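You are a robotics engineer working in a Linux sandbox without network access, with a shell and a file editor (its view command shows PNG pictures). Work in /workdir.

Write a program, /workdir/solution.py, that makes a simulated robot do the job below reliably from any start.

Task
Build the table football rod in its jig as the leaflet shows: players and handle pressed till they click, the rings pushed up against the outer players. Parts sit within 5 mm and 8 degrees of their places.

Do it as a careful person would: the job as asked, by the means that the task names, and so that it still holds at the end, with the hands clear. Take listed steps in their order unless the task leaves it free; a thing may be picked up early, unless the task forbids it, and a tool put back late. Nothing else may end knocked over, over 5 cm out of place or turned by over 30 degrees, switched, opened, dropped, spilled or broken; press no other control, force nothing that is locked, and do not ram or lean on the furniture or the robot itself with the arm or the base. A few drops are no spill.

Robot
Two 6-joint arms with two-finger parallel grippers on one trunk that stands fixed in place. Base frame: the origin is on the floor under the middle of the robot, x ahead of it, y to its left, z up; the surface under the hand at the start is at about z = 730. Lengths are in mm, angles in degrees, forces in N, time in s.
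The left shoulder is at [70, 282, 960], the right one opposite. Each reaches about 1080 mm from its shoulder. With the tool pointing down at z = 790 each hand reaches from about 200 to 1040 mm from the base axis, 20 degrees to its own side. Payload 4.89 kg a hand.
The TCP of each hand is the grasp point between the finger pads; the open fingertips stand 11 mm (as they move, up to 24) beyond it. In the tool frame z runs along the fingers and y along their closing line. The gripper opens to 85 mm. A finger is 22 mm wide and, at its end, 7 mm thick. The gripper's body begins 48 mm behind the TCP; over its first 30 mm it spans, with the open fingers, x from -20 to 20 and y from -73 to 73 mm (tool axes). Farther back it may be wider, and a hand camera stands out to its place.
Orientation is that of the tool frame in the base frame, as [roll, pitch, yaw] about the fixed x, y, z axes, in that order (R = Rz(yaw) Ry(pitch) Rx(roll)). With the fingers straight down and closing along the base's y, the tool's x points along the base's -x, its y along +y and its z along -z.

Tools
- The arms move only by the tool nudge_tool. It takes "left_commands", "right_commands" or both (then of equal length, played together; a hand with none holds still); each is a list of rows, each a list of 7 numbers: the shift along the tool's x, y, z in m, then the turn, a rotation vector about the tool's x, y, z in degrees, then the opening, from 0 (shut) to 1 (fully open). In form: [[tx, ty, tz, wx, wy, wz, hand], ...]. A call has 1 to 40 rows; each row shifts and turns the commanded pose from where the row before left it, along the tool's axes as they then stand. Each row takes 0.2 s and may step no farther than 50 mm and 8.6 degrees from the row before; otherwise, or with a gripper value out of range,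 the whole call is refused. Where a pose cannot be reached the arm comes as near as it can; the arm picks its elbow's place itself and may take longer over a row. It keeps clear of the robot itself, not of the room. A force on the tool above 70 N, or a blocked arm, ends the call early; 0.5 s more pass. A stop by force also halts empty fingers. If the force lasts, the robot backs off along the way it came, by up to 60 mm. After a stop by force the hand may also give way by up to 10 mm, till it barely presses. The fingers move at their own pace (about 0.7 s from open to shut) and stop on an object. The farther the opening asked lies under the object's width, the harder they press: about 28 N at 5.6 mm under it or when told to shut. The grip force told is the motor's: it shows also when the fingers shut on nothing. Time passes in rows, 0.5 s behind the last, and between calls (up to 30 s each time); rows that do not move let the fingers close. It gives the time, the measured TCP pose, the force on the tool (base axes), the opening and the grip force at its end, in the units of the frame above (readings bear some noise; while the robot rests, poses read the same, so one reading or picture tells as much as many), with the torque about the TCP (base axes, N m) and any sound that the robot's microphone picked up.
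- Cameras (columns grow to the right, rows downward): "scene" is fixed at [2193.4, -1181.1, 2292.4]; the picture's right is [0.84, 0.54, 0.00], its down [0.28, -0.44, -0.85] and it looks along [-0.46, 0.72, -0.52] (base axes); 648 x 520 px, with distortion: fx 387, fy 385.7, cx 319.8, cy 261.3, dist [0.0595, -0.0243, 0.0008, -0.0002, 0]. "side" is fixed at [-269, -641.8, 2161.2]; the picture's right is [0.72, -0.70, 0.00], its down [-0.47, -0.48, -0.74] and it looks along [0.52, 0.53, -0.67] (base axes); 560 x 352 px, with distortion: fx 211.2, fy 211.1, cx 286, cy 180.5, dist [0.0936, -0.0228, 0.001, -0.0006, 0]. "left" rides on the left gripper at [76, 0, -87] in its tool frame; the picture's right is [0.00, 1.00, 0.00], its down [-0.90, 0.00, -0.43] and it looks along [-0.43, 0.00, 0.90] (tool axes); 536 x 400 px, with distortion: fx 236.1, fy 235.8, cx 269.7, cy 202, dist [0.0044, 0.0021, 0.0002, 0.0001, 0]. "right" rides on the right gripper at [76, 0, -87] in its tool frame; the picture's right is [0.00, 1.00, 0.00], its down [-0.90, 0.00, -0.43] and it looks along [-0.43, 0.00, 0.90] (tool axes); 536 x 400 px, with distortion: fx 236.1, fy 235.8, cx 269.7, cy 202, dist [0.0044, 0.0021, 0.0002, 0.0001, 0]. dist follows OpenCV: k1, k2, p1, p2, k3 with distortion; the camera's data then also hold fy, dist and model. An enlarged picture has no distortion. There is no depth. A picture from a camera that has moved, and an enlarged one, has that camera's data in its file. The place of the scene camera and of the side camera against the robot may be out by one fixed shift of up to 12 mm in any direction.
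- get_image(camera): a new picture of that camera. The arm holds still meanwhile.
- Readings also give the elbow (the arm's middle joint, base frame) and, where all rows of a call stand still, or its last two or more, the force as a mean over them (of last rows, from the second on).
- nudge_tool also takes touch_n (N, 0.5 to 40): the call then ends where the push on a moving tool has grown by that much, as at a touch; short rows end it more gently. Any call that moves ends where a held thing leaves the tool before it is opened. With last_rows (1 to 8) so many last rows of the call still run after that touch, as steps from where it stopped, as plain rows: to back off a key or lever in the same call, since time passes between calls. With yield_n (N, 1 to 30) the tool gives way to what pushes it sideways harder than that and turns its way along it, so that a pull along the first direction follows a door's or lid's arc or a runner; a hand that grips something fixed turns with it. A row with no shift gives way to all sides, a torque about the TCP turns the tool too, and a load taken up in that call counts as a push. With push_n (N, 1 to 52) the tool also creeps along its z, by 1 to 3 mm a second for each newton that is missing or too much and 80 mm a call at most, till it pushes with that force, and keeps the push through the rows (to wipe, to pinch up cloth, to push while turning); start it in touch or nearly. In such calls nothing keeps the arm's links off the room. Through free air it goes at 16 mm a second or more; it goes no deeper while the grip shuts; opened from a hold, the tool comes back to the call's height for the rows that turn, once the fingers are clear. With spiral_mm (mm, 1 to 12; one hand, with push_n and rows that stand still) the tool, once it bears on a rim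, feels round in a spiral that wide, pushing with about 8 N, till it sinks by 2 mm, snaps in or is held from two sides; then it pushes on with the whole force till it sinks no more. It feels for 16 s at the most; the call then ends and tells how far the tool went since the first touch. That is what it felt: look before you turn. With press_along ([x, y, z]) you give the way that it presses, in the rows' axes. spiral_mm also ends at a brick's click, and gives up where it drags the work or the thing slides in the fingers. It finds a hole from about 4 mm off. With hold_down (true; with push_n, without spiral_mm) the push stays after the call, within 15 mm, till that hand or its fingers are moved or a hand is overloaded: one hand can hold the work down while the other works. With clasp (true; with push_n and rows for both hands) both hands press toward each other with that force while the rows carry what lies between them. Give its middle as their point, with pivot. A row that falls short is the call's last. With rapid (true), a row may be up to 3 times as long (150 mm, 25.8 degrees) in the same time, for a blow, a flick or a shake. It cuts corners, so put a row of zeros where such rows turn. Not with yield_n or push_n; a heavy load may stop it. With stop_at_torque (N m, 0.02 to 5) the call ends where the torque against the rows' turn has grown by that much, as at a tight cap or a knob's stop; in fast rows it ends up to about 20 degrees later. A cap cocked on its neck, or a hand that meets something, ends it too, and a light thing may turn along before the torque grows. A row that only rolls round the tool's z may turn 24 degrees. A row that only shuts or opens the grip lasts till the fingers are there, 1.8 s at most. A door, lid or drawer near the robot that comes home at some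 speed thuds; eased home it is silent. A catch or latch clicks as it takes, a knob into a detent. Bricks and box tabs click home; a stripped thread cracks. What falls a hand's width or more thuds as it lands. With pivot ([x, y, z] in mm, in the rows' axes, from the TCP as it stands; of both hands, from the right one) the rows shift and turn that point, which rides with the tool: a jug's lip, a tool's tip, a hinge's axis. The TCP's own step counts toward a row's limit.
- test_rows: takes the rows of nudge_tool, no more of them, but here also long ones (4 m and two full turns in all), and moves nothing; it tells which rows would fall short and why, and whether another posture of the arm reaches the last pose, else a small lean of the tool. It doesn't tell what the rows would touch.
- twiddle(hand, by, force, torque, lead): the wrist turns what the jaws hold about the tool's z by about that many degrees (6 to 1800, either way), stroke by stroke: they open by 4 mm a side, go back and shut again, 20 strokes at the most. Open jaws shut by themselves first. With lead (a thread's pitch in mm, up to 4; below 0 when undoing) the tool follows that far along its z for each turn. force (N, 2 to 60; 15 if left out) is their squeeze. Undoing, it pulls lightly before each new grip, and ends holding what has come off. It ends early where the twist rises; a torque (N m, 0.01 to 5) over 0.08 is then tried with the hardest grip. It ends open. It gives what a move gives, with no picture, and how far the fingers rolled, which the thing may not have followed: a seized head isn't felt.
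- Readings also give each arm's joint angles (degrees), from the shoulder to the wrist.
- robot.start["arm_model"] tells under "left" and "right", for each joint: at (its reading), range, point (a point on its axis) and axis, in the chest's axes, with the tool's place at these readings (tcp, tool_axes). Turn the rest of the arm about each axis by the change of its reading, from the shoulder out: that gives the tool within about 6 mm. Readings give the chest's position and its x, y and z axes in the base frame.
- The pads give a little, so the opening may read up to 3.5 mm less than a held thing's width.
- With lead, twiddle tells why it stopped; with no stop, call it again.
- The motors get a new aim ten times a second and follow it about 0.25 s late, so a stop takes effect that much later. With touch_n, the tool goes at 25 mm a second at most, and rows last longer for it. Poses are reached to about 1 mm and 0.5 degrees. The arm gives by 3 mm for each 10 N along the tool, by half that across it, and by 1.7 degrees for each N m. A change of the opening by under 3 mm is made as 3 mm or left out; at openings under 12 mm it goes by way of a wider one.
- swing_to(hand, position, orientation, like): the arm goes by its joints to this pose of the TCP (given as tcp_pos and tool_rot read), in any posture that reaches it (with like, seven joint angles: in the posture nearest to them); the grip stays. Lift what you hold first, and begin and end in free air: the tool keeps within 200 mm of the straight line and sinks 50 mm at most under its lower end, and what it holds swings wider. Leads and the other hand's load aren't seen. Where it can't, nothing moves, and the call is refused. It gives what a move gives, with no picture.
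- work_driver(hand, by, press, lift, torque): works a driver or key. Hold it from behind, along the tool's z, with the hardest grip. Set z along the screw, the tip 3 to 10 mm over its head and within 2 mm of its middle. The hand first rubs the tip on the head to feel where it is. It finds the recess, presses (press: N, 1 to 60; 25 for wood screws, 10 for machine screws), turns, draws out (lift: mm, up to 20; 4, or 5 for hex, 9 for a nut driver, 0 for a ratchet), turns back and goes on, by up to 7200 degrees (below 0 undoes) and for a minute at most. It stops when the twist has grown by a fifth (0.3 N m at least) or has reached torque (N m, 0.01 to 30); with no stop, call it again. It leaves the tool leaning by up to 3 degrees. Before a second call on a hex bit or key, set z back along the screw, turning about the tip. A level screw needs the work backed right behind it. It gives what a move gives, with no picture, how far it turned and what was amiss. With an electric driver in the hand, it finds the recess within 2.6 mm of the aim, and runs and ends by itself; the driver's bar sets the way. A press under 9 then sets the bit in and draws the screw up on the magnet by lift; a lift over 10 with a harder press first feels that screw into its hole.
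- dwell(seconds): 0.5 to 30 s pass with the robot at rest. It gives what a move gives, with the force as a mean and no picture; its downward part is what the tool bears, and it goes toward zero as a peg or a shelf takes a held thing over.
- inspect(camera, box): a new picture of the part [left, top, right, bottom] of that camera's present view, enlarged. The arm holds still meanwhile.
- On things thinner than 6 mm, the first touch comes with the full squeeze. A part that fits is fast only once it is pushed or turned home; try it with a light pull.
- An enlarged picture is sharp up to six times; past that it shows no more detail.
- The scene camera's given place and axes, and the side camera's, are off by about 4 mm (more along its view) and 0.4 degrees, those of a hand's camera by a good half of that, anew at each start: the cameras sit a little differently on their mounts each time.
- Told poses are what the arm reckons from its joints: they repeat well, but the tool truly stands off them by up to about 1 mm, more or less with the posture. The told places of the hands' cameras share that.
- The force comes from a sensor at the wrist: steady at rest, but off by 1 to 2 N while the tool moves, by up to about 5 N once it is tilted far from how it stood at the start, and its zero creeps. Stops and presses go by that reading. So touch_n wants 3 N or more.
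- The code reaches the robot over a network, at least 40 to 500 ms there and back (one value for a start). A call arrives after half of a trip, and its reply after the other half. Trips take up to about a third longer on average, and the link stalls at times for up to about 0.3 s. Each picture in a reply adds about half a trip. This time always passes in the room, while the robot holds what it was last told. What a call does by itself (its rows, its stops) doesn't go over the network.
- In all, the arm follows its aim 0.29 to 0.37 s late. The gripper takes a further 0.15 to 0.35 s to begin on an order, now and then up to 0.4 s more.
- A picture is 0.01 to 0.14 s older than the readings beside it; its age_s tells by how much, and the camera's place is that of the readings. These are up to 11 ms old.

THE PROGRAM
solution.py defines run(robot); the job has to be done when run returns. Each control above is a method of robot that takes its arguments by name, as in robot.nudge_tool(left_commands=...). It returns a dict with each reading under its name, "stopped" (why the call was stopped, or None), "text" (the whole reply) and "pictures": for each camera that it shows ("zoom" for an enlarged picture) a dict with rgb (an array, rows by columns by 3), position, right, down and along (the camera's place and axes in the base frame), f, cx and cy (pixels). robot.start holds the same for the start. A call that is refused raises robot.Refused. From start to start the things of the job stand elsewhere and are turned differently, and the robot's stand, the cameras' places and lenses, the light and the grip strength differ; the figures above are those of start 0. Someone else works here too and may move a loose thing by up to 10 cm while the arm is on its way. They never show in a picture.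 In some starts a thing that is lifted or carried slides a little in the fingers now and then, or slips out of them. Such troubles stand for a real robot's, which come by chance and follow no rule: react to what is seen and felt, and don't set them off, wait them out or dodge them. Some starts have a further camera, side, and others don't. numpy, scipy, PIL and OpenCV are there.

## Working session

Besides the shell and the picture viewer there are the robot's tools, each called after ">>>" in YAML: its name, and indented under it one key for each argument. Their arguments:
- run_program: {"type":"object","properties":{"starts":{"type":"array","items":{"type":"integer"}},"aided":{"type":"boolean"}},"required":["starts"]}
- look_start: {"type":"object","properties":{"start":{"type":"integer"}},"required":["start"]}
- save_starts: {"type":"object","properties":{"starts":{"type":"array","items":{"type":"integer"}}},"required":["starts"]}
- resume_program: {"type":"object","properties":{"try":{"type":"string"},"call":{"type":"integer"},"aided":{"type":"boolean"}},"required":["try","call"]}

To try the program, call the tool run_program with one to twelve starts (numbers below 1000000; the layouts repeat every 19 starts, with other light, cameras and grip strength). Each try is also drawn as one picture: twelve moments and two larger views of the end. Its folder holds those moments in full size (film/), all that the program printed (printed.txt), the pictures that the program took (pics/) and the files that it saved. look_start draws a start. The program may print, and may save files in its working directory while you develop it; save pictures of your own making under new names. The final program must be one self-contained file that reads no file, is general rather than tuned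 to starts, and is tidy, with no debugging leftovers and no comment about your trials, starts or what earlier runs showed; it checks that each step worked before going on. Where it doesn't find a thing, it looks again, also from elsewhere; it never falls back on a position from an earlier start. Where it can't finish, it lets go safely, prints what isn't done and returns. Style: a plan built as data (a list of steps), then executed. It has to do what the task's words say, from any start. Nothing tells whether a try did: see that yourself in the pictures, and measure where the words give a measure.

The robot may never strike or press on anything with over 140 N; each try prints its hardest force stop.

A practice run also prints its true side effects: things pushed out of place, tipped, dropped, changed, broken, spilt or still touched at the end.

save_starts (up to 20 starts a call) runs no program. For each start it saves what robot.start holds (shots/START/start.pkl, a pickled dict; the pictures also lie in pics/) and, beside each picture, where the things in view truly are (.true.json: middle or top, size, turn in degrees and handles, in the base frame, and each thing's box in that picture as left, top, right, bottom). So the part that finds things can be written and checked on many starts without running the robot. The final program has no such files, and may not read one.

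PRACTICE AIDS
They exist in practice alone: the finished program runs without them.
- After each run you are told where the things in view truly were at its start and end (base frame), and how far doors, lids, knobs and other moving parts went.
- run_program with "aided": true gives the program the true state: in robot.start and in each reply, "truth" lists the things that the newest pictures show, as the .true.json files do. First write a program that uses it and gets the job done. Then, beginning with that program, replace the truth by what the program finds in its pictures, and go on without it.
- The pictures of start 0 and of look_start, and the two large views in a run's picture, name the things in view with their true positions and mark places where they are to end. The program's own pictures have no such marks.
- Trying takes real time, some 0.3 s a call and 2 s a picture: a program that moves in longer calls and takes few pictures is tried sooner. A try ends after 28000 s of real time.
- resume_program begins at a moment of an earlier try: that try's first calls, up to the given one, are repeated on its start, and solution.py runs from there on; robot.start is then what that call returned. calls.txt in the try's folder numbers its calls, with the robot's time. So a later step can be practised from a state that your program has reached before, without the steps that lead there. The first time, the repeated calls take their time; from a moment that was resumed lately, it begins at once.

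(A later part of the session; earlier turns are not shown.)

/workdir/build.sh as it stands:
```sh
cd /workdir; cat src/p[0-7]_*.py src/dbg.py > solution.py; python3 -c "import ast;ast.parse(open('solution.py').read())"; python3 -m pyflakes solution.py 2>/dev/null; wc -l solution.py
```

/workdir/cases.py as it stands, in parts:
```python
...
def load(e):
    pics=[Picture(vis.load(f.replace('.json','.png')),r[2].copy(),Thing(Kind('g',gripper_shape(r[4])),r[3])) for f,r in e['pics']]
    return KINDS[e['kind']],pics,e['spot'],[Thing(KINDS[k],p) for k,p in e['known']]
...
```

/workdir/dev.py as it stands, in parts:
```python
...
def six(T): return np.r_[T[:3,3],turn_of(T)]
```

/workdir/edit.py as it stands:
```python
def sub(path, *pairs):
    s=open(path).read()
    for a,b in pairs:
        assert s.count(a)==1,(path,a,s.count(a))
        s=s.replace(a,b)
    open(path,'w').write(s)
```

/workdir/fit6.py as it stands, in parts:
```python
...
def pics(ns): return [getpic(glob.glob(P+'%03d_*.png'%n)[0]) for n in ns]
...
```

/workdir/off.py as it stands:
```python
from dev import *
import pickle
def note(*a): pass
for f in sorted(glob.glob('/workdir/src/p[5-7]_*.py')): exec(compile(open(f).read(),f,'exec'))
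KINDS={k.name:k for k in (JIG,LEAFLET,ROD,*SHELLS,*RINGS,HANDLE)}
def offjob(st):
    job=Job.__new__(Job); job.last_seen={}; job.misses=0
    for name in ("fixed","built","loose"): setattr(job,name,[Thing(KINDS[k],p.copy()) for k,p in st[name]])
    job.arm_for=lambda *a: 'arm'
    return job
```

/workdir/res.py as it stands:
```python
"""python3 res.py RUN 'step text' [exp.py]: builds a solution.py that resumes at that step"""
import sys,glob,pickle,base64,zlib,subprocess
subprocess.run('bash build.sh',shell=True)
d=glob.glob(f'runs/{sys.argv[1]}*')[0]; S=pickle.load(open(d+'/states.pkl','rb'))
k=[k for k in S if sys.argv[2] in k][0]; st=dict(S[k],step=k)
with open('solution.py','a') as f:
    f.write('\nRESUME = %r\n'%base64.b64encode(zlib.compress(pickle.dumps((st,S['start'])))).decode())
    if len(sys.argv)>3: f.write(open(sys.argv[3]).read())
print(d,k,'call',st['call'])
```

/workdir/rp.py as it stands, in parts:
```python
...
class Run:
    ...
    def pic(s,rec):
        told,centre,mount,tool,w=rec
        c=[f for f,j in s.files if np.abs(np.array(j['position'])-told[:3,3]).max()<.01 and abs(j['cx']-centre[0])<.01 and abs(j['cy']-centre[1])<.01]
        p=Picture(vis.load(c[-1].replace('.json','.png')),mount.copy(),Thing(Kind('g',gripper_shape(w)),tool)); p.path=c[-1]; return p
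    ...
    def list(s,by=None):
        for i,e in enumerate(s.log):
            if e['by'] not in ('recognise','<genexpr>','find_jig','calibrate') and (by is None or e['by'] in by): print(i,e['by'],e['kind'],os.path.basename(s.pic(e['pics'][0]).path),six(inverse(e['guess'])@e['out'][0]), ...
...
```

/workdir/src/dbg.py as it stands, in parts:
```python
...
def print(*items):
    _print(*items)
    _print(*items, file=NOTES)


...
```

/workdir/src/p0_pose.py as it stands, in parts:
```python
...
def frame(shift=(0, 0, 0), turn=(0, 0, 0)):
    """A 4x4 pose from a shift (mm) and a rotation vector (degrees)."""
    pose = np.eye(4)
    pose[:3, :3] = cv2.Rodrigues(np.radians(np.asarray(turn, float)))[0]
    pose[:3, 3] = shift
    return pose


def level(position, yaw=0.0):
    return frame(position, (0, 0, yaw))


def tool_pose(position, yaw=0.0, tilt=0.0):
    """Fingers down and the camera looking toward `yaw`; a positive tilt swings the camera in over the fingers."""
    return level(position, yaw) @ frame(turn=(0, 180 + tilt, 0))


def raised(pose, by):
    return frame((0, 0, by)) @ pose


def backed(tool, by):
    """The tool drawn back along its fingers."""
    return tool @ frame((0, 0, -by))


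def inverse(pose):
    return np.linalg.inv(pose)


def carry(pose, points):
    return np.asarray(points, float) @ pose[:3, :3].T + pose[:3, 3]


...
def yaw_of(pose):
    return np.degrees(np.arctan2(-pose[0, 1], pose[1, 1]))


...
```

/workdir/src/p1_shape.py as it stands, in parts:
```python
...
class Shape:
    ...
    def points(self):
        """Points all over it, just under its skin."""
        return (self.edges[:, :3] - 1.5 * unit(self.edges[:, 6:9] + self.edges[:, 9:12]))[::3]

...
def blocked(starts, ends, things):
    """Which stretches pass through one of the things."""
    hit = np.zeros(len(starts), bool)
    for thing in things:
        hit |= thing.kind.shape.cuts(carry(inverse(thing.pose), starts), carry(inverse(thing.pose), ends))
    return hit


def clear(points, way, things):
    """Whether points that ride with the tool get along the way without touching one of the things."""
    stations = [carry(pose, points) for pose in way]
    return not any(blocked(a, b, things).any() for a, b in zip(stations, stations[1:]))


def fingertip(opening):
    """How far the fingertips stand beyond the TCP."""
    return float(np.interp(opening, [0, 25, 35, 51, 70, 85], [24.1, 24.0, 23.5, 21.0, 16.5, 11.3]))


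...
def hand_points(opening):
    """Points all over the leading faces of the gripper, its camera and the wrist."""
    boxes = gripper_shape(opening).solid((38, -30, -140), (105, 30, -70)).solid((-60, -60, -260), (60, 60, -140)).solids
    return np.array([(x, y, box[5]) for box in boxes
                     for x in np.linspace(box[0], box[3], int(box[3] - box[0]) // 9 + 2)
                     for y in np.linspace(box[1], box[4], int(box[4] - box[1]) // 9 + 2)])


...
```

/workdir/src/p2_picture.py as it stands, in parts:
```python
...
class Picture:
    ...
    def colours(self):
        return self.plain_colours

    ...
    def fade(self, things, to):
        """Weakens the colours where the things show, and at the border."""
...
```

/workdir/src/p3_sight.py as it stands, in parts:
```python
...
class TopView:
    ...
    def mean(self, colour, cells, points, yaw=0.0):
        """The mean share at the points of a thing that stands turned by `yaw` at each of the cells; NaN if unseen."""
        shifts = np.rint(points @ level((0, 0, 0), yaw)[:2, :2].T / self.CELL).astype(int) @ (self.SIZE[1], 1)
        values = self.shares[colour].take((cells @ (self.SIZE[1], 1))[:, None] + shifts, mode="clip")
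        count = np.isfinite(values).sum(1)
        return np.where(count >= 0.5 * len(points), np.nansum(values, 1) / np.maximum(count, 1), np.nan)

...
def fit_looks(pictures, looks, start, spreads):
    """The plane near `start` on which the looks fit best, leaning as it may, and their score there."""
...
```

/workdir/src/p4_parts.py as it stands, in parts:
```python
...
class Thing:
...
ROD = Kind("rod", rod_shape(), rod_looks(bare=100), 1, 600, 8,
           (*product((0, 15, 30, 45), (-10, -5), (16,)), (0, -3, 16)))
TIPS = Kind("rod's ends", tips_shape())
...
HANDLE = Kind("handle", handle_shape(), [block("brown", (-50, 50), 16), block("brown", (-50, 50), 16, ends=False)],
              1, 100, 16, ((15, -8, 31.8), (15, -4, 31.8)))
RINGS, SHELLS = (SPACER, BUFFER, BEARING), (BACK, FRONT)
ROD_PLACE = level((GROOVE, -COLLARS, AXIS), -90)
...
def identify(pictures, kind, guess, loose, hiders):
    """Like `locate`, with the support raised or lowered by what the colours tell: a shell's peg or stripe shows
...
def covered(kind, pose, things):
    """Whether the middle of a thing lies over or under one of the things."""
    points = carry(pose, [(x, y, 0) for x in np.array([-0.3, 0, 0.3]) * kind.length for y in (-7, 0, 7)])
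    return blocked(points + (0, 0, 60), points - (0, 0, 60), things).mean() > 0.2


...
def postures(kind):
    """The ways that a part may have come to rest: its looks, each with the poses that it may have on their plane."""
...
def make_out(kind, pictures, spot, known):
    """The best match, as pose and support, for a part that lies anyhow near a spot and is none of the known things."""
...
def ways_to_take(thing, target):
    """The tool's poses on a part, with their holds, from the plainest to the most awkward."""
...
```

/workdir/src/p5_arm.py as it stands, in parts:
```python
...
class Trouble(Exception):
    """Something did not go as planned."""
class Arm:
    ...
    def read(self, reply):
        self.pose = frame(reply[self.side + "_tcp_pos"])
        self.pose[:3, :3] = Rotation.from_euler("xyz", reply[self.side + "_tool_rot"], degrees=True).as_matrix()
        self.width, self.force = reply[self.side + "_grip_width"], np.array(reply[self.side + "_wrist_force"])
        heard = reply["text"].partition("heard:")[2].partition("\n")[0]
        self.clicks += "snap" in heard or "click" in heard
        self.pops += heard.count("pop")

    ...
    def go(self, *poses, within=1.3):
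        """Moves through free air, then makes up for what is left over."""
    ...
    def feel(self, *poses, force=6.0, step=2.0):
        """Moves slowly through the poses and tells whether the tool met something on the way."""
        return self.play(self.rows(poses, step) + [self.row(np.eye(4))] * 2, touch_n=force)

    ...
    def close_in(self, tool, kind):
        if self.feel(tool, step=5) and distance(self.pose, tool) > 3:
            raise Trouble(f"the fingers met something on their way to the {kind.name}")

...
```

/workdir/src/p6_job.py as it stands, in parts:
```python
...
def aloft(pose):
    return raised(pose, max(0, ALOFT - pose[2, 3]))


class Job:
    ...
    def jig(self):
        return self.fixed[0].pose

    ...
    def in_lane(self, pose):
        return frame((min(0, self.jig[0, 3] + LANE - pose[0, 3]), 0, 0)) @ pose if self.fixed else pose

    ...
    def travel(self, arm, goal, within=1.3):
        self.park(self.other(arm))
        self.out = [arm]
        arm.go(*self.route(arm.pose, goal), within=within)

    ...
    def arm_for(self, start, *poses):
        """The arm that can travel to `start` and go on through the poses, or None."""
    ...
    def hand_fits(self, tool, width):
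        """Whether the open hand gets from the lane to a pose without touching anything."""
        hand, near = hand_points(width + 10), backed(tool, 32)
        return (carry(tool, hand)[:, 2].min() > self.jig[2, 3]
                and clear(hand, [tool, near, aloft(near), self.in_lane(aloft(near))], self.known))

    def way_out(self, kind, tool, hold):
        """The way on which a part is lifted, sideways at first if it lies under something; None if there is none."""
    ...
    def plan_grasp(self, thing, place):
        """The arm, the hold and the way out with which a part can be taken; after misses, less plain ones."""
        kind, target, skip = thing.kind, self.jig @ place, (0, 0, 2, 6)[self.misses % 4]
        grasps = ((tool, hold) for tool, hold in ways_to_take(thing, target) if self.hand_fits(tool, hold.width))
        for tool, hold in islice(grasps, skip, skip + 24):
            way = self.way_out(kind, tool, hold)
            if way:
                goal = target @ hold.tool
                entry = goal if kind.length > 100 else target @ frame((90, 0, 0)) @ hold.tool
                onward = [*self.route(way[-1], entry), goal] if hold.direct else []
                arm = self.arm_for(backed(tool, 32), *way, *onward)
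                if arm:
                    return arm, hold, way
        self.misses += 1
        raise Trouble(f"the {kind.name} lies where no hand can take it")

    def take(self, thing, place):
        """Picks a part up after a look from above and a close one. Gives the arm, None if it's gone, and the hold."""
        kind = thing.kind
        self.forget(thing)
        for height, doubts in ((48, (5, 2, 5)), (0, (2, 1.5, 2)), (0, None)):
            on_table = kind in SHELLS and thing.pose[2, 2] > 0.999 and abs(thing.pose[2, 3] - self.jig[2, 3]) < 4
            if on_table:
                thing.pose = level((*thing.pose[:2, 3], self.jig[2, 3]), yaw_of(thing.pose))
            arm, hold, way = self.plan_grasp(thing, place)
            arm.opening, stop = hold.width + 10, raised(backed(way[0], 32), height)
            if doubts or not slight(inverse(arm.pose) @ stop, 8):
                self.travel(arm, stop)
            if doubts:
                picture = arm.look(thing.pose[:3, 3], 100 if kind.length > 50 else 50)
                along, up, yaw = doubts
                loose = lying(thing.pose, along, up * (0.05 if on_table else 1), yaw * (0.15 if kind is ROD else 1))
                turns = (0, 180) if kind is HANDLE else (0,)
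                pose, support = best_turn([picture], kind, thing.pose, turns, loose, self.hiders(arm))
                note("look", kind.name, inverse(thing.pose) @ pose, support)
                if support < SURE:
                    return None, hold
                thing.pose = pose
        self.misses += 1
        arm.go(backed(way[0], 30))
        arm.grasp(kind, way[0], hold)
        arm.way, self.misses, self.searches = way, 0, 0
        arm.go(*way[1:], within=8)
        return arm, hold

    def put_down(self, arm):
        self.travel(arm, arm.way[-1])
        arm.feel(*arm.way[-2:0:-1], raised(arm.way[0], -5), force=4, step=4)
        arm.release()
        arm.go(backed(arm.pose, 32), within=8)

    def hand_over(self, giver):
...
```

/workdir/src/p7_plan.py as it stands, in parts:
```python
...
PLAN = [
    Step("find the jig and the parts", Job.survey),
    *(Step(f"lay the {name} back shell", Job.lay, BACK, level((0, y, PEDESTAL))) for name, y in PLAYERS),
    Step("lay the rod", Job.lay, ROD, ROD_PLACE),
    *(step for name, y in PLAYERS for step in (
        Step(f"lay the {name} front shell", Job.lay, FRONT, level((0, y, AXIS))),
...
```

```bash
cd /workdir && export OMP_NUM_THREADS=1 && cp -r src bak/src_1236 && python3 - <<'E'
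from edit import sub
sub('src/p6_job.py',
('''        self.misses += 1
        raise Trouble(f"the {kind.name} lies where no hand can take it")
''','''        self.misses += 1
        if self.misses > 1:
            self.shove(thing, target)
        raise Trouble(f"no hand could take the {kind.name} where it lay")

    def ways_to_shove(self, thing, target):
        """The ways on which the shut fingers can push a part to where it is easily taken, lengthwise first."""
        kind, middle, hand = thing.kind, thing.kind.middle(thing.pose)[:3, 3], hand_points(0)
        body = carry(thing.pose, kind.shape.points())
        upper = body[(body[:, 2] > middle[2]) & ~blocked(body, body, self.known)]
        for turn, far in product((0, 180, 90, -90), (25, 50, 90)):
            heading = yaw_of(thing.pose) + turn
            ahead = level((0, 0, 0), heading)[:3, 0]
            plain = ways_to_take(Thing(kind, frame(ahead * far) @ thing.pose), target)[:4]
            if (blocked(upper, upper + ahead * far, self.known).any()
                    or not all(self.hand_fits(tool, hold.width) for tool, hold in plain)):
                continue
            for room, tilt, yaw in product((20, 14), (0, 25, -25), (0, 90, -90, 180)):
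                tips = middle + ahead * (((body - middle) @ ahead).min() - room) - (0, 0, 3)
                tool = backed(tool_pose(tips, heading + yaw, tilt), fingertip(0))
                way = [backed(tool, 32), tool, frame(ahead * (far + room - 10)) @ tool]
                if (clear(hand, way[:2], [thing]) and clear(hand, way, self.known)
                        and all(self.hand_fits(pose, -10) for pose in way[1:])):
                    yield way

    def shove(self, thing, target):
        for near, tool, end in islice(self.ways_to_shove(thing, target), 12):
            arm = self.arm_for(near, tool, end)
            if arm:
                note("shove", thing.pose, tool, end)
                arm.opening = 0
                self.travel(arm, near)
                arm.close_in(tool, thing.kind)
                arm.feel(end, step=4)
                self.last_seen[thing.kind] = arm.pose @ inverse(tool) @ thing.pose
                arm.go(backed(arm.pose, 32), within=8)
                return
'''))
E
cat > t44.py <<'E'
from off import *
import ast
def f(s): return [float(x) for x in s.split()]
for d in '034_start11 034_start19 034_start3 035_start11 036_start11 036_start19 044_start112 057_start501 057_start503 057_start504 057_start505'.split():
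    L=open(f'runs/{d}/notes.txt').read().split('\n')
    n=max(i for i,l in enumerate(L) if 'no hand can' in l)
    l=[x for x in L[:n] if x.startswith('examine')][-1]
    m=re.match(r'examine (.*?) \((.*?) \| (.*?)\) -> \((.*?) \| (.*?)\) (.*)',l)
    thing=Thing(KINDS[m[1]],frame(f(m[4]),f(m[5])))
    S=pickle.load(open(f'runs/{d}/states.pkl','rb')); step=L[n].split("'")[1]
    job=offjob(S[step]); job.loose=[t for t in job.loose if t.kind is not thing.kind]
    place=next(s.place for s in PLAN if s.text==step)
    job.shove=lambda *a:None
    try: job.plan_grasp(thing,place); g='grasp ok'
    except Trouble: g='no grasp'
    t=time.time(); w=list(islice(job.ways_to_shove(thing,job.jig@place),12))
    print(d,thing.kind.name,six(inverse(job.jig)@thing.pose),g,len(w),'t %.1f'%(time.time()-t),*( [six(w[0][1]),(w[0][2]-w[0][1])[:3,3]] if w else []))
E
python3 t44.py
```

```text
034_start11 rod [147.98 -40.29   9.69   0.54   0.51 -89.65] no grasp 0 t 7.1
034_start19 rod [150.78 -40.73  10.22   0.41   0.25 -90.8 ] grasp ok 0 t 6.4
034_start3 spacer [ -8.02 189.99  41.02  98.29 -25.8  138.61] no grasp 0 t 0.9
035_start11 rod [148.67 -36.37   9.67   0.26   0.36 -88.78] no grasp 0 t 6.8
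036_start11 rod [ 91.89 -41.46  16.73   1.5    1.24 -94.71] no grasp 0 t 6.8
036_start19 rod [165.06 -39.97  20.7   -2.    -2.34 -86.29] grasp ok 0 t 8.2
044_start112 handle [  20.97 -374.28   39.9     3.76    7.47  -89.53] grasp ok 12 t 5.4 [ 627.21 -484.26  790.5  -127.84  126.72    0.  ] [-0.31 35.    0.  ]
057_start501 buffer [ 88.83  78.69  20.62  97.27 -10.64 145.01] no grasp 0 t 1.0
057_start503 buffer [121.86  13.61  23.48 -26.84  -0.51 174.89] no grasp 12 t 3.6 [541.12  24.33 774.4    4.99 179.93  -0.  ] [34.95 -1.94  0.  ]
057_start504 handle [  85.66 -200.21   16.64   -3.61    3.83  -89.75] no grasp 2 t 3.4 [ 700.82 -221.32  765.14    0.07 -155.      0.02] [   0.09 -100.      0.  ]
057_start505 buffer [  46.81  152.93   28.67    0.24    0.06 -104.6 ] no grasp 0 t 1.6
```

```bash
cd /workdir && export OMP_NUM_THREADS=1 && cat > t45.py <<'E'
from off import *
def f(s): return [float(x) for x in s.split()]
for d in '034_start11 035_start11 036_start11'.split():
    L=open(f'runs/{d}/notes.txt').read().split('\n')
    n=max(i for i,l in enumerate(L) if 'no hand can' in l)
    l=[x for x in L[:n] if x.startswith('examine')][-1]
    m=re.match(r'examine (.*?) \((.*?) \| (.*?)\) -> \((.*?) \| (.*?)\) (.*)',l)
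    thing=Thing(KINDS[m[1]],frame(f(m[4]),f(m[5])))
    S=pickle.load(open(f'runs/{d}/states.pkl','rb')); step=L[n].split("'")[1]
    job=offjob(S[step]); job.loose=[t for t in job.loose if t.kind is not thing.kind]
    print(d,six(thing.pose),[x for x in L[:n] if 'TRUE football' in x][-1],[(t.kind.name,(inverse(job.jig)@t.pose)[:2,3].round()) for t in job.known if t.kind not in SHELLS])
    ways=ways_to_take(thing,job.jig@ROD_PLACE); from collections import Counter; C=Counter()
    for tool,hold in ways:
        hand,near=hand_points(hold.width+10),backed(tool,32)
        low=carry(tool,hand)[:,2].min()<job.jig[2,3]
        hit=tuple(t.kind.name for t in job.known if not clear(hand,[tool,near,aloft(near),job.in_lane(aloft(near))],[t]))
        C[(bool(low),hit,(not low and not hit and job.way_out(ROD,tool,hold) is not None))]+=1
    print(C.most_common(12))
    fs=sorted(glob.glob(f'runs/{d}/pics/*.png')); print(fs[-3:])
E
python3 t45.py
```

```text
034_start11 [653.7 -30.7 739.1   0.5   0.6 -89.7]       TRUE football rod [653.0, -31.0, 740.0] 10.00 90 [727.0, 754.0] [('jig', array([-0.,  0.])), ('leaflet', array([ 222., -113.])), ('spacer', array([116., 190.])), ('spacer', array([115., 116.])), ('bearing', array([116.,  47.])), ('buffer', array([117., -34.])), ('buffer', array([117., -99.])), ('handle', array([ 116., -214.]))]
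[((True, ('jig', 'buffer'), False), 260), ((True, ('jig', 'back shell', 'buffer'), False), 62), ((True, ('jig', 'leaflet', 'buffer'), False), 54), ((False, ('jig', 'buffer'), False), 40), ((True, ('jig', 'buffer', 'buffer'), False), 27), ((False, ('buffer',), False), 13), ((True, ('jig',), False), 10), ((True, ('jig', 'leaflet'), False), 9), ((True, ('jig', 'back shell', 'buffer', 'buffer'), False), 8), ((False, ('jig',), False), 2), ((False, ('jig', 'buffer', 'buffer'), False), 1)]
['runs/034_start11/pics/201_right.png', 'runs/034_start11/pics/203_right.png', 'runs/034_start11/pics/205_right.png']
035_start11 [654.3 -26.4 739.5   0.3   0.4 -88.7]       TRUE football rod [654.0, -28.0, 740.0] 178.00 90 [726.0, 755.0] [('jig', array([-0.,  0.])), ('leaflet', array([ 222., -113.])), ('spacer', array([117., 190.])), ('spacer', array([116., 115.])), ('bearing', array([116.,  47.])), ('buffer', array([117., -34.])), ('buffer', array([117., -99.])), ('handle', array([ 117., -214.]))]
[((True, ('jig', 'buffer'), False), 256), ((True, ('jig', 'back shell', 'buffer'), False), 59), ((True, ('jig', 'leaflet', 'buffer'), False), 53), ((False, ('jig', 'buffer'), False), 39), ((True, ('jig', 'buffer', 'buffer'), False), 38), ((False, ('buffer',), False), 15), ((True, ('jig',), False), 12), ((True, ('jig', 'leaflet'), False), 12), ((True, ('jig', 'back shell', 'buffer', 'buffer'), False), 9), ((False, ('jig',), False), 2)]
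['runs/035_start11/pics/204_left.png', 'runs/035_start11/pics/206_left.png', 'runs/035_start11/pics/208_left.png']
036_start11 [597.7 -31.6 746.5   1.5   1.3 -94.7]       TRUE football rod [598.0, -33.0, 747.0] 172.00 92 [724.0, 771.0] [('jig', array([0., 0.])), ('leaflet', array([ 222., -113.])), ('spacer', array([117., 190.])), ('spacer', array([115., 115.])), ('bearing', array([116.,  47.])), ('buffer', array([117., -34.])), ('buffer', array([117., -99.])), ('handle', array([ 117., -214.]))]
[((False, ('jig', 'buffer'), False), 174), ((True, ('jig', 'buffer'), False), 114), ((False, ('buffer',), False), 80), ((True, ('jig', 'back shell', 'buffer'), False), 62), ((False, ('jig', 'back shell', 'buffer'), False), 18), ((False, ('jig',), False), 14), ((True, ('jig', 'back shell'), False), 12), ((False, ('jig', 'buffer', 'buffer'), False), 8), ((True, ('jig', 'buffer', 'buffer'), False), 5), ((True, ('jig',), False), 4), ((False, (), False), 2), ((False, ('jig', 'back shell'), False), 1)]
['runs/036_start11/pics/244_left.png', 'runs/036_start11/pics/246_left.png', 'runs/036_start11/pics/248_left.png']
```

```bash
cd /workdir && export OMP_NUM_THREADS=1 && cat > t46.py <<'E'
from off import *
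S=pickle.load(open('runs/057_start503/states.pkl','rb'))
job=offjob(S['lay the rod']); rod=[t for t in job.loose if t.kind is ROD][0]; job.loose.remove(rod)
job.shove=lambda *a:None
print(six(inverse(job.jig)@rod.pose))
def test(name):
    out=[]
    for x,z,yaws in ((146,9,(0,)),(150,9.5,(1,)),(84,9,(0,)),(92,16.5,(-4.7,)),(165,20,(3.5,)),(176,14,(0,)),(205,8,(0,))):
        s=''
        for y in (-70,-60,-50,-44,-38,-32,-25,-15):
            job.misses=0
            t=Thing(ROD,job.jig@level((x,y,z),-90+yaws[0]))
            try: _,h,_=job.plan_grasp(t,ROD_PLACE); s+=' %3d'%h.tool[0,3]
            except Trouble: s+='   -'
        print(name,x,z,s,flush=True)
    job.misses=0; t=time.time(); _,h,w=job.plan_grasp(rod,ROD_PLACE); print('usual',six(h.tool),six(w[0]),time.time()-t)
if sys.argv[1]=='0': test('old')
else:
    ROD.grips=(*product((0, 15, 30, 45), (-10, -5), (16,)), *product(range(0,57,7), (-3,), (16,)))
    test('new')
E
(timeout 560 python3 t46.py 0 > v/a.txt & timeout 560 python3 t46.py 1 > v/b.txt; wait); cat v/a.txt v/b.txt
```

```text
[177.2  -39.39  26.48  -0.01  -0.12 -89.97]
old 146 9    0   0   -   -   -   -   -   -
old 150 9.5    0   0  14  14  29  29   -  45
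old 84 9    -   -   -   -   -   -   -   -
old 92 16.5    -   -   -   -   -   -   -   -
old 165 20    0   0   0   0   0   0   0   0
old 176 14    0   0   0   0   0   0   0   0
old 205 8    0   0   0   0   0   0   0   0
usual [ -0.     0.    14.04   0.   180.     0.  ] [630.05 -30.88 769.89 121.11 120.77  12.69] 0.928192138671875
[177.2  -39.39  26.48  -0.01  -0.12 -89.97]
new 146 9    0   0  13  20  27  27  35  49
new 150 9.5    0   0  14  14  29  29  35  45
new 84 9    -   -   -   -   -   -   -   -
```

```bash
cd /workdir && python3 - <<'E'
from edit import sub
sub('src/p4_parts.py',('''(*product((0, 15, 30, 45), (-10, -5), (16,)), (0, -3, 16)))''','''(*product((0, 15, 30, 45), (-10, -5), (16,)), *product(range(0, 50, 7), (-3,), (16,))))'''))
E
cat > exp5.py <<'E'

def experiment(job, spy):
    global Job, PLAN
    job.arms["right"].clicks = 3
    for arm in job.arms.values():
        arm.read(spy._r.start)
        arm.aim, arm.opening = arm.pose, arm.width
    job.out = []
    text = [k for k in (pickle.loads(zlib.decompress(base64.b64decode(RESUME)))[0]["step"],)][0]
    step = next(s for s in PLAN if s.text == text)
    job.loose = [t for t in job.loose if t.kind is not step.kind]
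    Job = lambda robot: job
    PLAN = PLAN[PLAN.index(step):]
    _run(spy)
E
python3 res.py 057_start504 'put the handle on' exp5.py; tail -2 runs/057_start504/calls.txt; tail -2 runs/057_start503/calls.txt; grep -n "AT call" runs/057_start504/notes.txt | tail -2
```

```text
1792 solution.py
runs/057_start504 put the handle on call 435
513 870.2 s nudge_tool
514 873.3 s nudge_tool
463 852.3 s nudge_tool
464 856.0 s nudge_tool
212:AT call 416 cpu 94.14 MB 268
224:AT call 435 cpu 96.06 MB 268
```

>>> resume_program:
  try: "runs/057_start504"
  call: 514
  aided: true

```text
start 504: the program ran to its end; ended at 1308 s after 195 calls; force stops 0; side effects: none; picture: runs/061_start504/film.png
truly, at the start (base frame, mm): player back shell middle [697.0, 238.0, 739.0], turned 169.0 degrees; player back shell middle [611.0, -439.0, 739.0], turned -32.0 degrees; player back shell middle [482.0, -343.0, 739.0], turned 155.0 degrees; football rod middle [781.0, -130.0, 758.0], turned 0.0 degrees; spacer middle [721.0, 24.0, 749.0], turned 0.0 degrees; buffer middle [722.0, -124.0, 751.0], turned 91.0 degrees; spacer middle [722.0, 99.0, 749.0], turned 0.0 degrees; buffer middle [722.0, -189.0, 751.0], turned -90.0 degrees; bearing middle [722.0, -45.0, 753.0], turned 180.0 degrees; player front shell middle [527.0, 222.0, 737.0], turned 119.0 degrees; player front shell middle [484.0, -101.0, 737.0], turned -12.0 degrees; player front shell middle [560.0, -639.0, 737.0], turned 80.0 degrees; rod handle middle [722.0, -305.0, 750.0], turned -2.0 degrees; leaflet middle [959.0, -43.0, 863.0], turned -90.0 degrees
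truly, at the end (base frame, mm): player back shell middle [605.0, 99.0, 770.0], turned -90.0 degrees; player back shell middle [607.0, -280.0, 770.0], turned -90.0 degrees; player back shell middle [606.0, -89.0, 770.0], turned -90.0 degrees; football rod middle [625.0, -123.0, 775.0], turned -180.0 degrees; spacer middle [626.0, -303.0, 774.0], turned 180.0 degrees; buffer middle [624.0, 142.0, 774.0], turned 1.0 degrees; spacer middle [624.0, 122.0, 774.0], turned 1.0 degrees; buffer middle [626.0, -324.0, 774.0], turned 180.0 degrees; bearing middle [626.0, -348.0, 774.0], turned 180.0 degrees; player front shell middle [605.0, 99.0, 782.0], turned -90.0 degrees; player front shell middle [606.0, -89.0, 782.0], turned -90.0 degrees; player front shell middle [607.0, -280.0, 782.0], turned -90.0 degrees; rod handle middle [626.0, -423.0, 774.0], turned 0.0 degrees
Trouble in 'put the handle on': no hand could take the handle where it lay
Trouble in 'put the handle on': no hand could take the handle where it lay
The rod is built.
```

```bash
cd /workdir && cut -c1-200 runs/061_start504/notes.txt | grep -v "^   looks" | head -40; python3 res.py 057_start503 'thread the right buffer' exp5.py
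```

```text
AT call 435 cpu 2.42 MB 97
STEP put the handle on
      TRUE leaflet [959.0, -43.0, 863.0] -90.00 0 [730.0, 995.0]
examine handle (660.0 -728.0 749.9 | 0.0 0.0 160.0) -> (660.0 -728.0 749.9 | 0.0 0.0 160.0) 0.00
      TRUTH ([690.0, -291.0, 746.0], 0.0, 90, [723.0, 769.0])
examine handle (692.0 -292.0 749.9 | 0.0 0.0 90.0) -> (692.0 -292.0 749.9 | 0.0 0.0 90.0) 0.00
      TRUTH ([690.0, -291.0, 746.0], 0.0, 90, [723.0, 769.0])
examine handle (552.0 -302.0 749.9 | 0.0 0.0 170.0) -> (578.4 -248.5 776.2 | 50.5 -35.5 165.5) 0.38
examine handle (578.4 -248.5 749.9 | 0.0 0.0 169.5) -> (578.4 -248.5 749.9 | 0.0 0.0 169.5) 0.00
      TRUTH ([690.0, -291.0, 746.0], 0.0, 90, [723.0, 769.0])
      TRUTH ([690.0, -291.0, 746.0], 0.0, 90, [723.0, 769.0])
examine handle (728.0 -728.0 749.9 | 0.0 0.0 0.0) -> (728.0 -728.0 749.9 | 0.0 0.0 0.0) 0.00
      TRUTH ([690.0, -291.0, 746.0], 0.0, 90, [723.0, 769.0])
survey 
    jig (605.6 -90.2 729.9 | 0.0 0.0 -0.2) 
    leaflet (866.0 -44.2 729.9 | 0.0 0.0 1.0) 
    handle (816.8 -721.0 749.4 | 0.0 0.0 178.9)
look handle (-0.9 -7.7 -1.0 | -0.0 -0.0 -178.5) -0.04
examine handle (816.8 -721.0 749.9 | 0.0 0.0 178.9) -> (816.8 -721.0 749.9 | 0.0 0.0 178.9) 0.00
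      TRUTH ([690.0, -291.0, 746.0], 0.0, 90, [723.0, 769.0])
examine handle (692.0 -292.0 749.9 | 0.0 0.0 90.0) -> (690.9 -290.5 745.8 | -5.5 5.6 -90.1) 1.01
      TRUTH ([690.0, -291.0, 746.0], 0.0, 90, [723.0, 769.0])
Trouble in 'put the handle on': no hand could take the handle where it lay
STEP put the handle on
examine handle (690.9 -290.5 749.9 | -0.0 -0.0 -90.2) -> (690.8 -290.6 746.1 | 5.1 -5.0 -90.0) 0.93
      TRUTH ([690.0, -291.0, 746.0], 0.0, 90, [723.0, 769.0])
shove (690.8 -290.6 746.1 | 5.1 -5.0 -90.0) (690.9 -221.3 767.2 | 0.1 180.0 -0.0) (690.7 -321.3 767.2 | 0.1 180.0 -0.0)
Trouble in 'put the handle on': no hand could take the handle where it lay
STEP put the handle on
      TRUE rod handle [689.0, -384.0, 745.0] -1.00 90 [723.0, 768.0]
examine handle (690.5 -390.7 749.9 | -0.0 -0.0 -90.2) -> (704.2 -365.6 755.2 | 7.7 -33.0 -93.3) 0.30
      TRUTH ([689.0, -384.0, 745.0], -1.0, 90, [723.0, 768.0])
examine handle (694.0 -384.0 749.9 | 0.0 0.0 90.0) -> (689.3 -383.9 745.2 | -6.6 7.2 -91.2) 0.92
      TRUTH ([689.0, -384.0, 745.0], -1.0, 90, [723.0, 768.0])
look handle (0.7 -0.5 -0.3 | 0.0 -0.8 -0.1) 0.96
look handle (-0.5 0.2 0.4 | -0.0 0.1 -0.0) 0.96
grasp right (690.8 -399.3 761.5 | -124.5 -121.8 10.0) 31.60 hold (15.0 0.0 15.7 | 0.0 180.0 0.0) 0.00
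      TRUE rod handle [624.0, -488.0, 775.0] -1.00 91 [751.0, 798.0]
load handle (0.1 -0.1 -0.1 | 0.0 0.4 -0.1) 0.98 wide (0.5 -0.0 0.5 | -0.0 -1.2 0.0) 0.80
rod (-2.5 1.3 0.0 | 0.0 0.0 -0.0) 0.86
1792 solution.py
runs/057_start503 thread the right buffer call 407
```

>>> resume_program:
  try: "runs/057_start503"
  call: 464
  aided: true

```text
start 503: the program ran to its end; ended at 1164 s after 136 calls; force stops 0; side effects: none; picture: runs/062_start503/film.png
truly, at the start (base frame, mm): player back shell middle [500.0, 288.0, 739.0], turned 82.0 degrees; player back shell middle [331.0, -233.0, 739.0], turned 35.0 degrees; player back shell middle [356.0, -410.0, 739.0], turned 11.0 degrees; football rod middle [631.0, -30.0, 758.0], turned 0.0 degrees; spacer middle [572.0, 124.0, 749.0], turned 0.0 degrees; buffer middle [572.0, -24.0, 751.0], turned 91.0 degrees; spacer middle [572.0, 199.0, 749.0], turned 0.0 degrees; buffer middle [572.0, -89.0, 751.0], turned -90.0 degrees; bearing middle [572.0, 55.0, 753.0], turned 180.0 degrees; player front shell middle [408.0, 400.0, 737.0], turned 55.0 degrees; player front shell middle [329.0, 200.0, 737.0], turned 157.0 degrees; player front shell middle [473.0, -349.0, 737.0], turned 67.0 degrees; rod handle middle [572.0, -205.0, 750.0], turned -2.0 degrees; leaflet middle [808.0, -73.0, 863.0], turned -92.0 degrees
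truly, at the end (base frame, mm): player back shell middle [457.0, 200.0, 770.0], turned -90.0 degrees; player back shell middle [457.0, 10.0, 770.0], turned -90.0 degrees; player back shell middle [457.0, -179.0, 770.0], turned -90.0 degrees; football rod middle [476.0, -24.0, 775.0], turned 180.0 degrees; spacer middle [476.0, -204.0, 774.0], turned 0.0 degrees; buffer middle [476.0, -224.0, 774.0], turned 0.0 degrees; spacer middle [476.0, 223.0, 774.0], turned 0.0 degrees; buffer middle [476.0, 243.0, 774.0], turned 0.0 degrees; bearing middle [476.0, -248.0, 774.0], turned 180.0 degrees; player front shell middle [457.0, 199.0, 782.0], turned -90.0 degrees; player front shell middle [457.0, 10.0, 782.0], turned -90.0 degrees; player front shell middle [457.0, -179.0, 782.0], turned -90.0 degrees; rod handle middle [476.0, -324.0, 774.0], turned 0.0 degrees; wash nozzle middle [370.0, -840.0, 746.0], turned -90.0 degrees; wash nozzle middle [430.0, -840.0, 746.0], turned -90.0 degrees; wash nozzle middle [490.0, -840.0, 746.0], turned -90.0 degrees
Trouble in 'thread the right buffer': no hand could take the buffer where it lay
Trouble in 'thread the right buffer': no hand could take the buffer where it lay
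The rod is built.
```

```bash
cd /workdir && export OMP_NUM_THREADS=1 && cut -c1-170 runs/062_start503/notes.txt | grep "^examine\|shove\|Trouble\|grasp" | head; cat > t47.py <<'E'
from rp import *
import dev,subprocess
dev.note=lambda *a: print("   ",[six(x) if isinstance(x,np.ndarray) else x for x in a])
r=Run('061_start504'); S=pickle.load(open(r.dir+'/states.pkl','rb'))
fs=[];ims=[]
for n,e in enumerate(S['start']['examined']):
    sp=e['pics'][0]
    if not e['truth'] or np.hypot(*(sp[:2,3]-e['truth'][0]['centre'][:2]))>30: continue
    try: pics=[r.pic(p) for p in e['pics'][1]]
    except IndexError: continue
    known=[Thing(KINDS[k],T) for k,T in e['known']]
    pose,s=make_out(KINDS[e['kind']],pics,sp,known); print(n,six(sp),'->',six(pose),s,e['truth'][0]['centre'])
    ims.append(np.hstack([p.rgb for p in pics[:2]]+[np.dstack([p.colours['brown']]*3) for p in pics[:2]]))
cv2.imwrite('v/m.png',np.vstack(ims[-3:])[...,::-1])
E
python3 t47.py
```

```text
examine buffer (574.0 24.0 749.9 | 0.0 0.0 20.0) -> (578.5 23.4 753.7 | -26.4 0.2 174.7) 0.90
Trouble in 'thread the right buffer': no hand could take the buffer where it lay
examine buffer (578.5 23.4 749.9 | 0.0 0.0 176.7) -> (578.3 23.3 753.8 | -26.7 -0.6 175.0) 1.01
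shove (578.3 23.3 753.8 | -26.7 -0.6 175.0) (541.7 25.2 774.9 | 4.6 179.9 -0.0) (576.6 23.4 774.9 | 4.6 179.9 -0.0)
Trouble in 'thread the right buffer': no hand could take the buffer where it lay
examine buffer (611.5 21.7 749.9 | 0.0 0.0 177.1) -> (620.4 22.3 750.7 | -18.5 -88.4 -18.7) 0.82
grasp right (622.6 25.9 763.8 | 137.6 79.0 -40.9) 31.30 hold (13.3 0.0 5.1 | -0.0 -123.0 -0.0) 40
grasp right (572.2 52.6 766.5 | -126.2 -128.4 -0.2) 35.70 hold (2.0 0.0 14.3 | 0.0 180.0 0.0) 0.00
grasp right (571.7 -221.0 765.9 | -127.1 -127.3 0.0) 31.60 hold (15.0 0.0 15.7 | 0.0 180.0 0.0) 0.00
    ['   looks', 'handle', array([ 702.3 , -293.88,  724.28,    2.55,   -5.97,   87.83]), np.float64(0.3281045605738957)]
12 [ 692.   -292.    749.88    0.      0.     90.  ] -> [ 692.   -292.    749.88    0.      0.     90.  ] 0.0 [690.0, -291.0, 746.0]
    ['   looks', 'handle', array([ 693.96, -292.16,  744.06,   -3.21,    6.68,   88.88]), np.float64(0.31803918878237397)]
17 [ 692.   -292.    749.88    0.      0.     90.  ] -> [ 690.91 -290.5   745.83   -5.55    5.57  -90.12] 1.00592098236084 [690.0, -291.0, 746.0]
    ['   looks', 'handle', array([ 694.36, -294.65,  743.07,    2.07,    4.92,  -89.47]), np.float64(0.32570810119311017)]
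18 [ 690.91 -290.5   749.88   -0.     -0.    -90.24] -> [ 690.77 -290.61  746.08    5.15   -5.04  -89.96] 0.926096773147583 [690.0, -291.0, 746.0]
    ['   looks', 'handle', array([ 693.86, -387.38,  748.29,   -7.01,   18.14,  -86.97]), np.float64(0.3812636062502861)]
19 [ 690.52 -390.71  749.88   -0.     -0.    -90.21] -> [ 689.47 -384.22  745.63   -5.6     7.03  -91.09] 0.6960924923419952 [689.0, -384.0, 745.0]
    ['   looks', 'handle', array([ 695.73, -380.87,  742.24,   15.93,    2.74,   92.05]), np.float64(0.3524400939544041)]
20 [ 694.   -384.    749.88    0.      0.     90.  ] -> [ 689.31 -383.89  745.23   -6.6     7.16  -91.23] 0.9161970376968384 [689.0, -384.0, 745.0]
```

View /workdir/v/m.png

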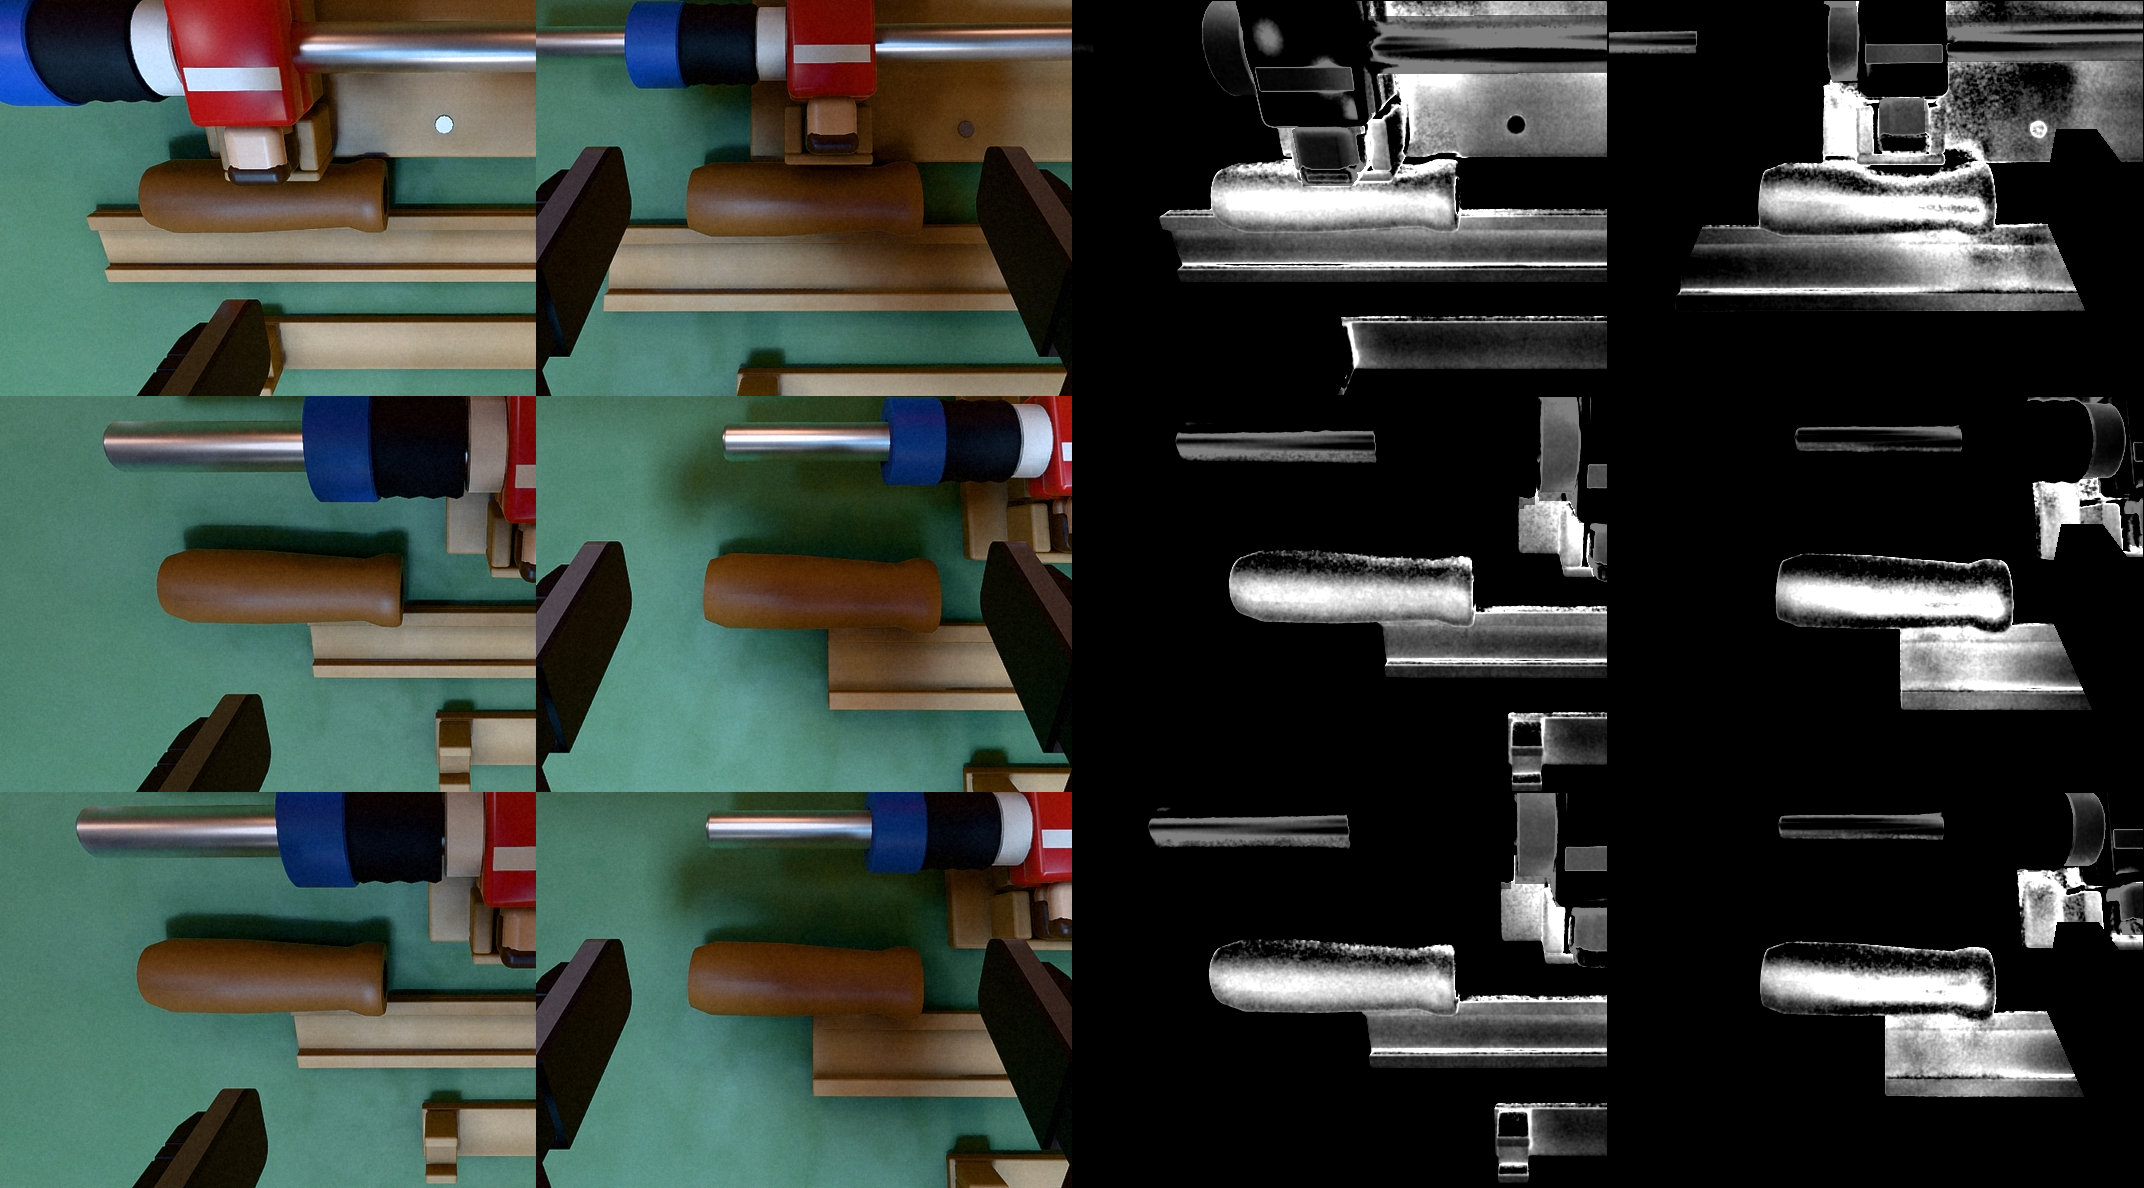

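```bash
cd /workdir && export OMP_NUM_THREADS=1 && cat > t48.py <<'E'
from rp import *
import dev
dev.note=lambda *a: None
def mk(variant):
    def make_out2(kind, pictures, spot, known):
        def possible(match):
            points = carry(match[0], kind.shape.points())
            return np.mean(blocked(points, points, known) | (points[:, 2] < known[0].pose[2, 3])) < 0.25
        spreads,loose=(30, 30, 12, 8, 12, 120),[(3, 2, 4, 14, 5, 3),(5,5,6,0,9,3),(4,4,4,0,5,3)][variant]
        matches=[]
        (looks,poses),=postures(kind)
        for start,plane,score in FITS:
            planes=[plane]+([level((*plane[:2,3],start[2,3]-3),yaw_of(plane))] if variant==2 else [])
            matches += [identify(pictures, kind, pl @ pose, loose, known) for pl in planes for pose in poses if score > 0.15]
        for count, scale in ((5, 0.8), (2, 0.4)):
            best = sorted(filter(possible, matches), key=lambda match: match[1])[-count:]
            matches = [identify(pictures, kind, pose, np.multiply(loose, scale), known) for pose, _ in best]
        return max(filter(possible, matches), key=lambda match: match[1], default=(spot, 0.0))
    return make_out2
cases=[]
for d in sorted(glob.glob('runs/0[3-6]*')):
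    if not os.path.exists(d+'/states.pkl') or '057_start507' in d: continue
    S=pickle.load(open(d+'/states.pkl','rb'))
    for e in S['start'].get('examined',[]):
        if e['kind']=='handle' and e.get('pics') and e['truth'] and np.hypot(*(e['pics'][0][:2,3]-e['truth'][0]['centre'][:2]))<70: cases.append((d,e))
seen=set(); k=int(sys.argv[1]); R={}
for d,e in cases[k::2]:
    r=R.setdefault(d,None) or Run(d[5:]); R[d]=r
    try: pics=[r.pic(p) for p in e['pics'][1]]
    except IndexError: continue
    known=[Thing(KINDS[a],T) for a,T in e['known']]; sp=e['pics'][0]
    for p in pics: p.fade([p.gripper],0); p.fade(known[1:],.5)
    FITS=[(s,*fit_looks(pics,HANDLE.looks,s,(30, 30, 12, 8, 12, 120))) for s in ([sp,raised(sp,32)] if covered(HANDLE,sp,known) else [sp])]
    out=[mk(v)(HANDLE,pics,sp,known) for v in range(3)]
    print(d,e['truth'][0]['centre'],e['truth'][0]['tilt'],' | '.join('err %.1f s %.2f'%(np.linalg.norm(p[:3,3]-e['truth'][0]['centre']),s) for p,s in out),flush=True)
E
(timeout 400 python3 t48.py 0 > v/a.txt & timeout 400 python3 t48.py 1 > v/b.txt; wait); sort v/a.txt v/b.txt
```

```text
runs/033_start13 [511.0, -436.0, 746.0] 90 err 0.9 s 0.89 | err 0.8 s 0.89 | err 0.9 s 0.90
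runs/033_start7 [538.0, -302.0, 746.0] 90 err 1.3 s 0.91 | err 1.3 s 0.91 | err 1.3 s 0.91
runs/034_start4 [586.0, -410.0, 746.0] 90 err 0.6 s 0.90 | err 0.5 s 0.91 | err 0.5 s 0.91
runs/039_start112 [626.0, -392.0, 773.0] 92 err 0.8 s 0.84 | err 0.8 s 0.86 | err 0.8 s 0.86
runs/043_start112 [626.0, -376.0, 774.0] 91 err 1.0 s 0.89 | err 1.0 s 0.89 | err 1.0 s 0.89
runs/044_start112 [626.0, -415.0, 769.0] 97 err 0.8 s 0.85 | err 0.8 s 0.78 | err 0.8 s 0.78
runs/044_start112 [626.0, -415.0, 769.0] 97 err 0.8 s 0.86 | err 0.8 s 0.85 | err 0.8 s 0.85
runs/044_start112 [626.0, -415.0, 769.0] 97 err 0.9 s 0.80 | err 0.9 s 0.82 | err 0.9 s 0.82
runs/044_start112 [626.0, -415.0, 769.0] 97 err 0.9 s 0.81 | err 0.9 s 0.79 | err 0.9 s 0.79
runs/045_start112 [626.0, -415.0, 769.0] 97 err 1.1 s 0.84 | err 1.1 s 0.87 | err 1.1 s 0.86
runs/050_start306 [622.0, -206.0, 750.0] 90 err 0.4 s 0.78 | err 0.5 s 0.77 | err 0.5 s 0.77
runs/050_start306 [622.0, -206.0, 750.0] 90 err 2.5 s 0.60 | err 0.6 s 0.83 | err 0.6 s 0.84
runs/057_start500 [491.0, -406.0, 746.0] 90 err 1.0 s 0.85 | err 1.0 s 0.84 | err 1.0 s 0.85
runs/057_start504 [690.0, -291.0, 746.0] 90 err 0.7 s 0.84 | err 0.8 s 0.81 | err 0.7 s 0.83
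runs/057_start504 [690.0, -291.0, 746.0] 90 err 0.7 s 0.84 | err 0.8 s 0.81 | err 0.7 s 0.83
runs/057_start504 [690.0, -291.0, 746.0] 90 err 0.8 s 0.85 | err 0.9 s 0.86 | err 0.9 s 0.85
runs/057_start504 [690.0, -291.0, 746.0] 90 err 0.8 s 0.89 | err 0.8 s 0.90 | err 0.8 s 0.91
runs/057_start504 [690.0, -291.0, 746.0] 90 err 0.9 s 0.87 | err 0.9 s 0.86 | err 0.9 s 0.86
runs/057_start504 [690.0, -291.0, 746.0] 90 err 0.9 s 0.92 | err 0.9 s 0.89 | err 0.9 s 0.90
runs/057_start504 [690.0, -291.0, 746.0] 90 err 0.9 s 0.93 | err 0.9 s 0.91 | err 0.9 s 0.92
runs/061_start504 [689.0, -384.0, 745.0] 90 err 0.4 s 0.92 | err 0.4 s 0.91 | err 0.4 s 0.91
runs/061_start504 [689.0, -384.0, 745.0] 90 err 0.8 s 0.70 | err 0.8 s 0.70 | err 0.8 s 0.70
runs/061_start504 [690.0, -291.0, 746.0] 90 err 0.9 s 0.93 | err 0.9 s 0.91 | err 0.9 s 0.92
runs/061_start504 [690.0, -291.0, 746.0] 90 err 1.1 s 1.01 | err 1.0 s 1.01 | err 1.0 s 1.01
runs/061_start504 [690.0, -291.0, 746.0] 90 err 4.5 s 0.00 | err 4.5 s 0.00 | err 17.3 s 0.32
```

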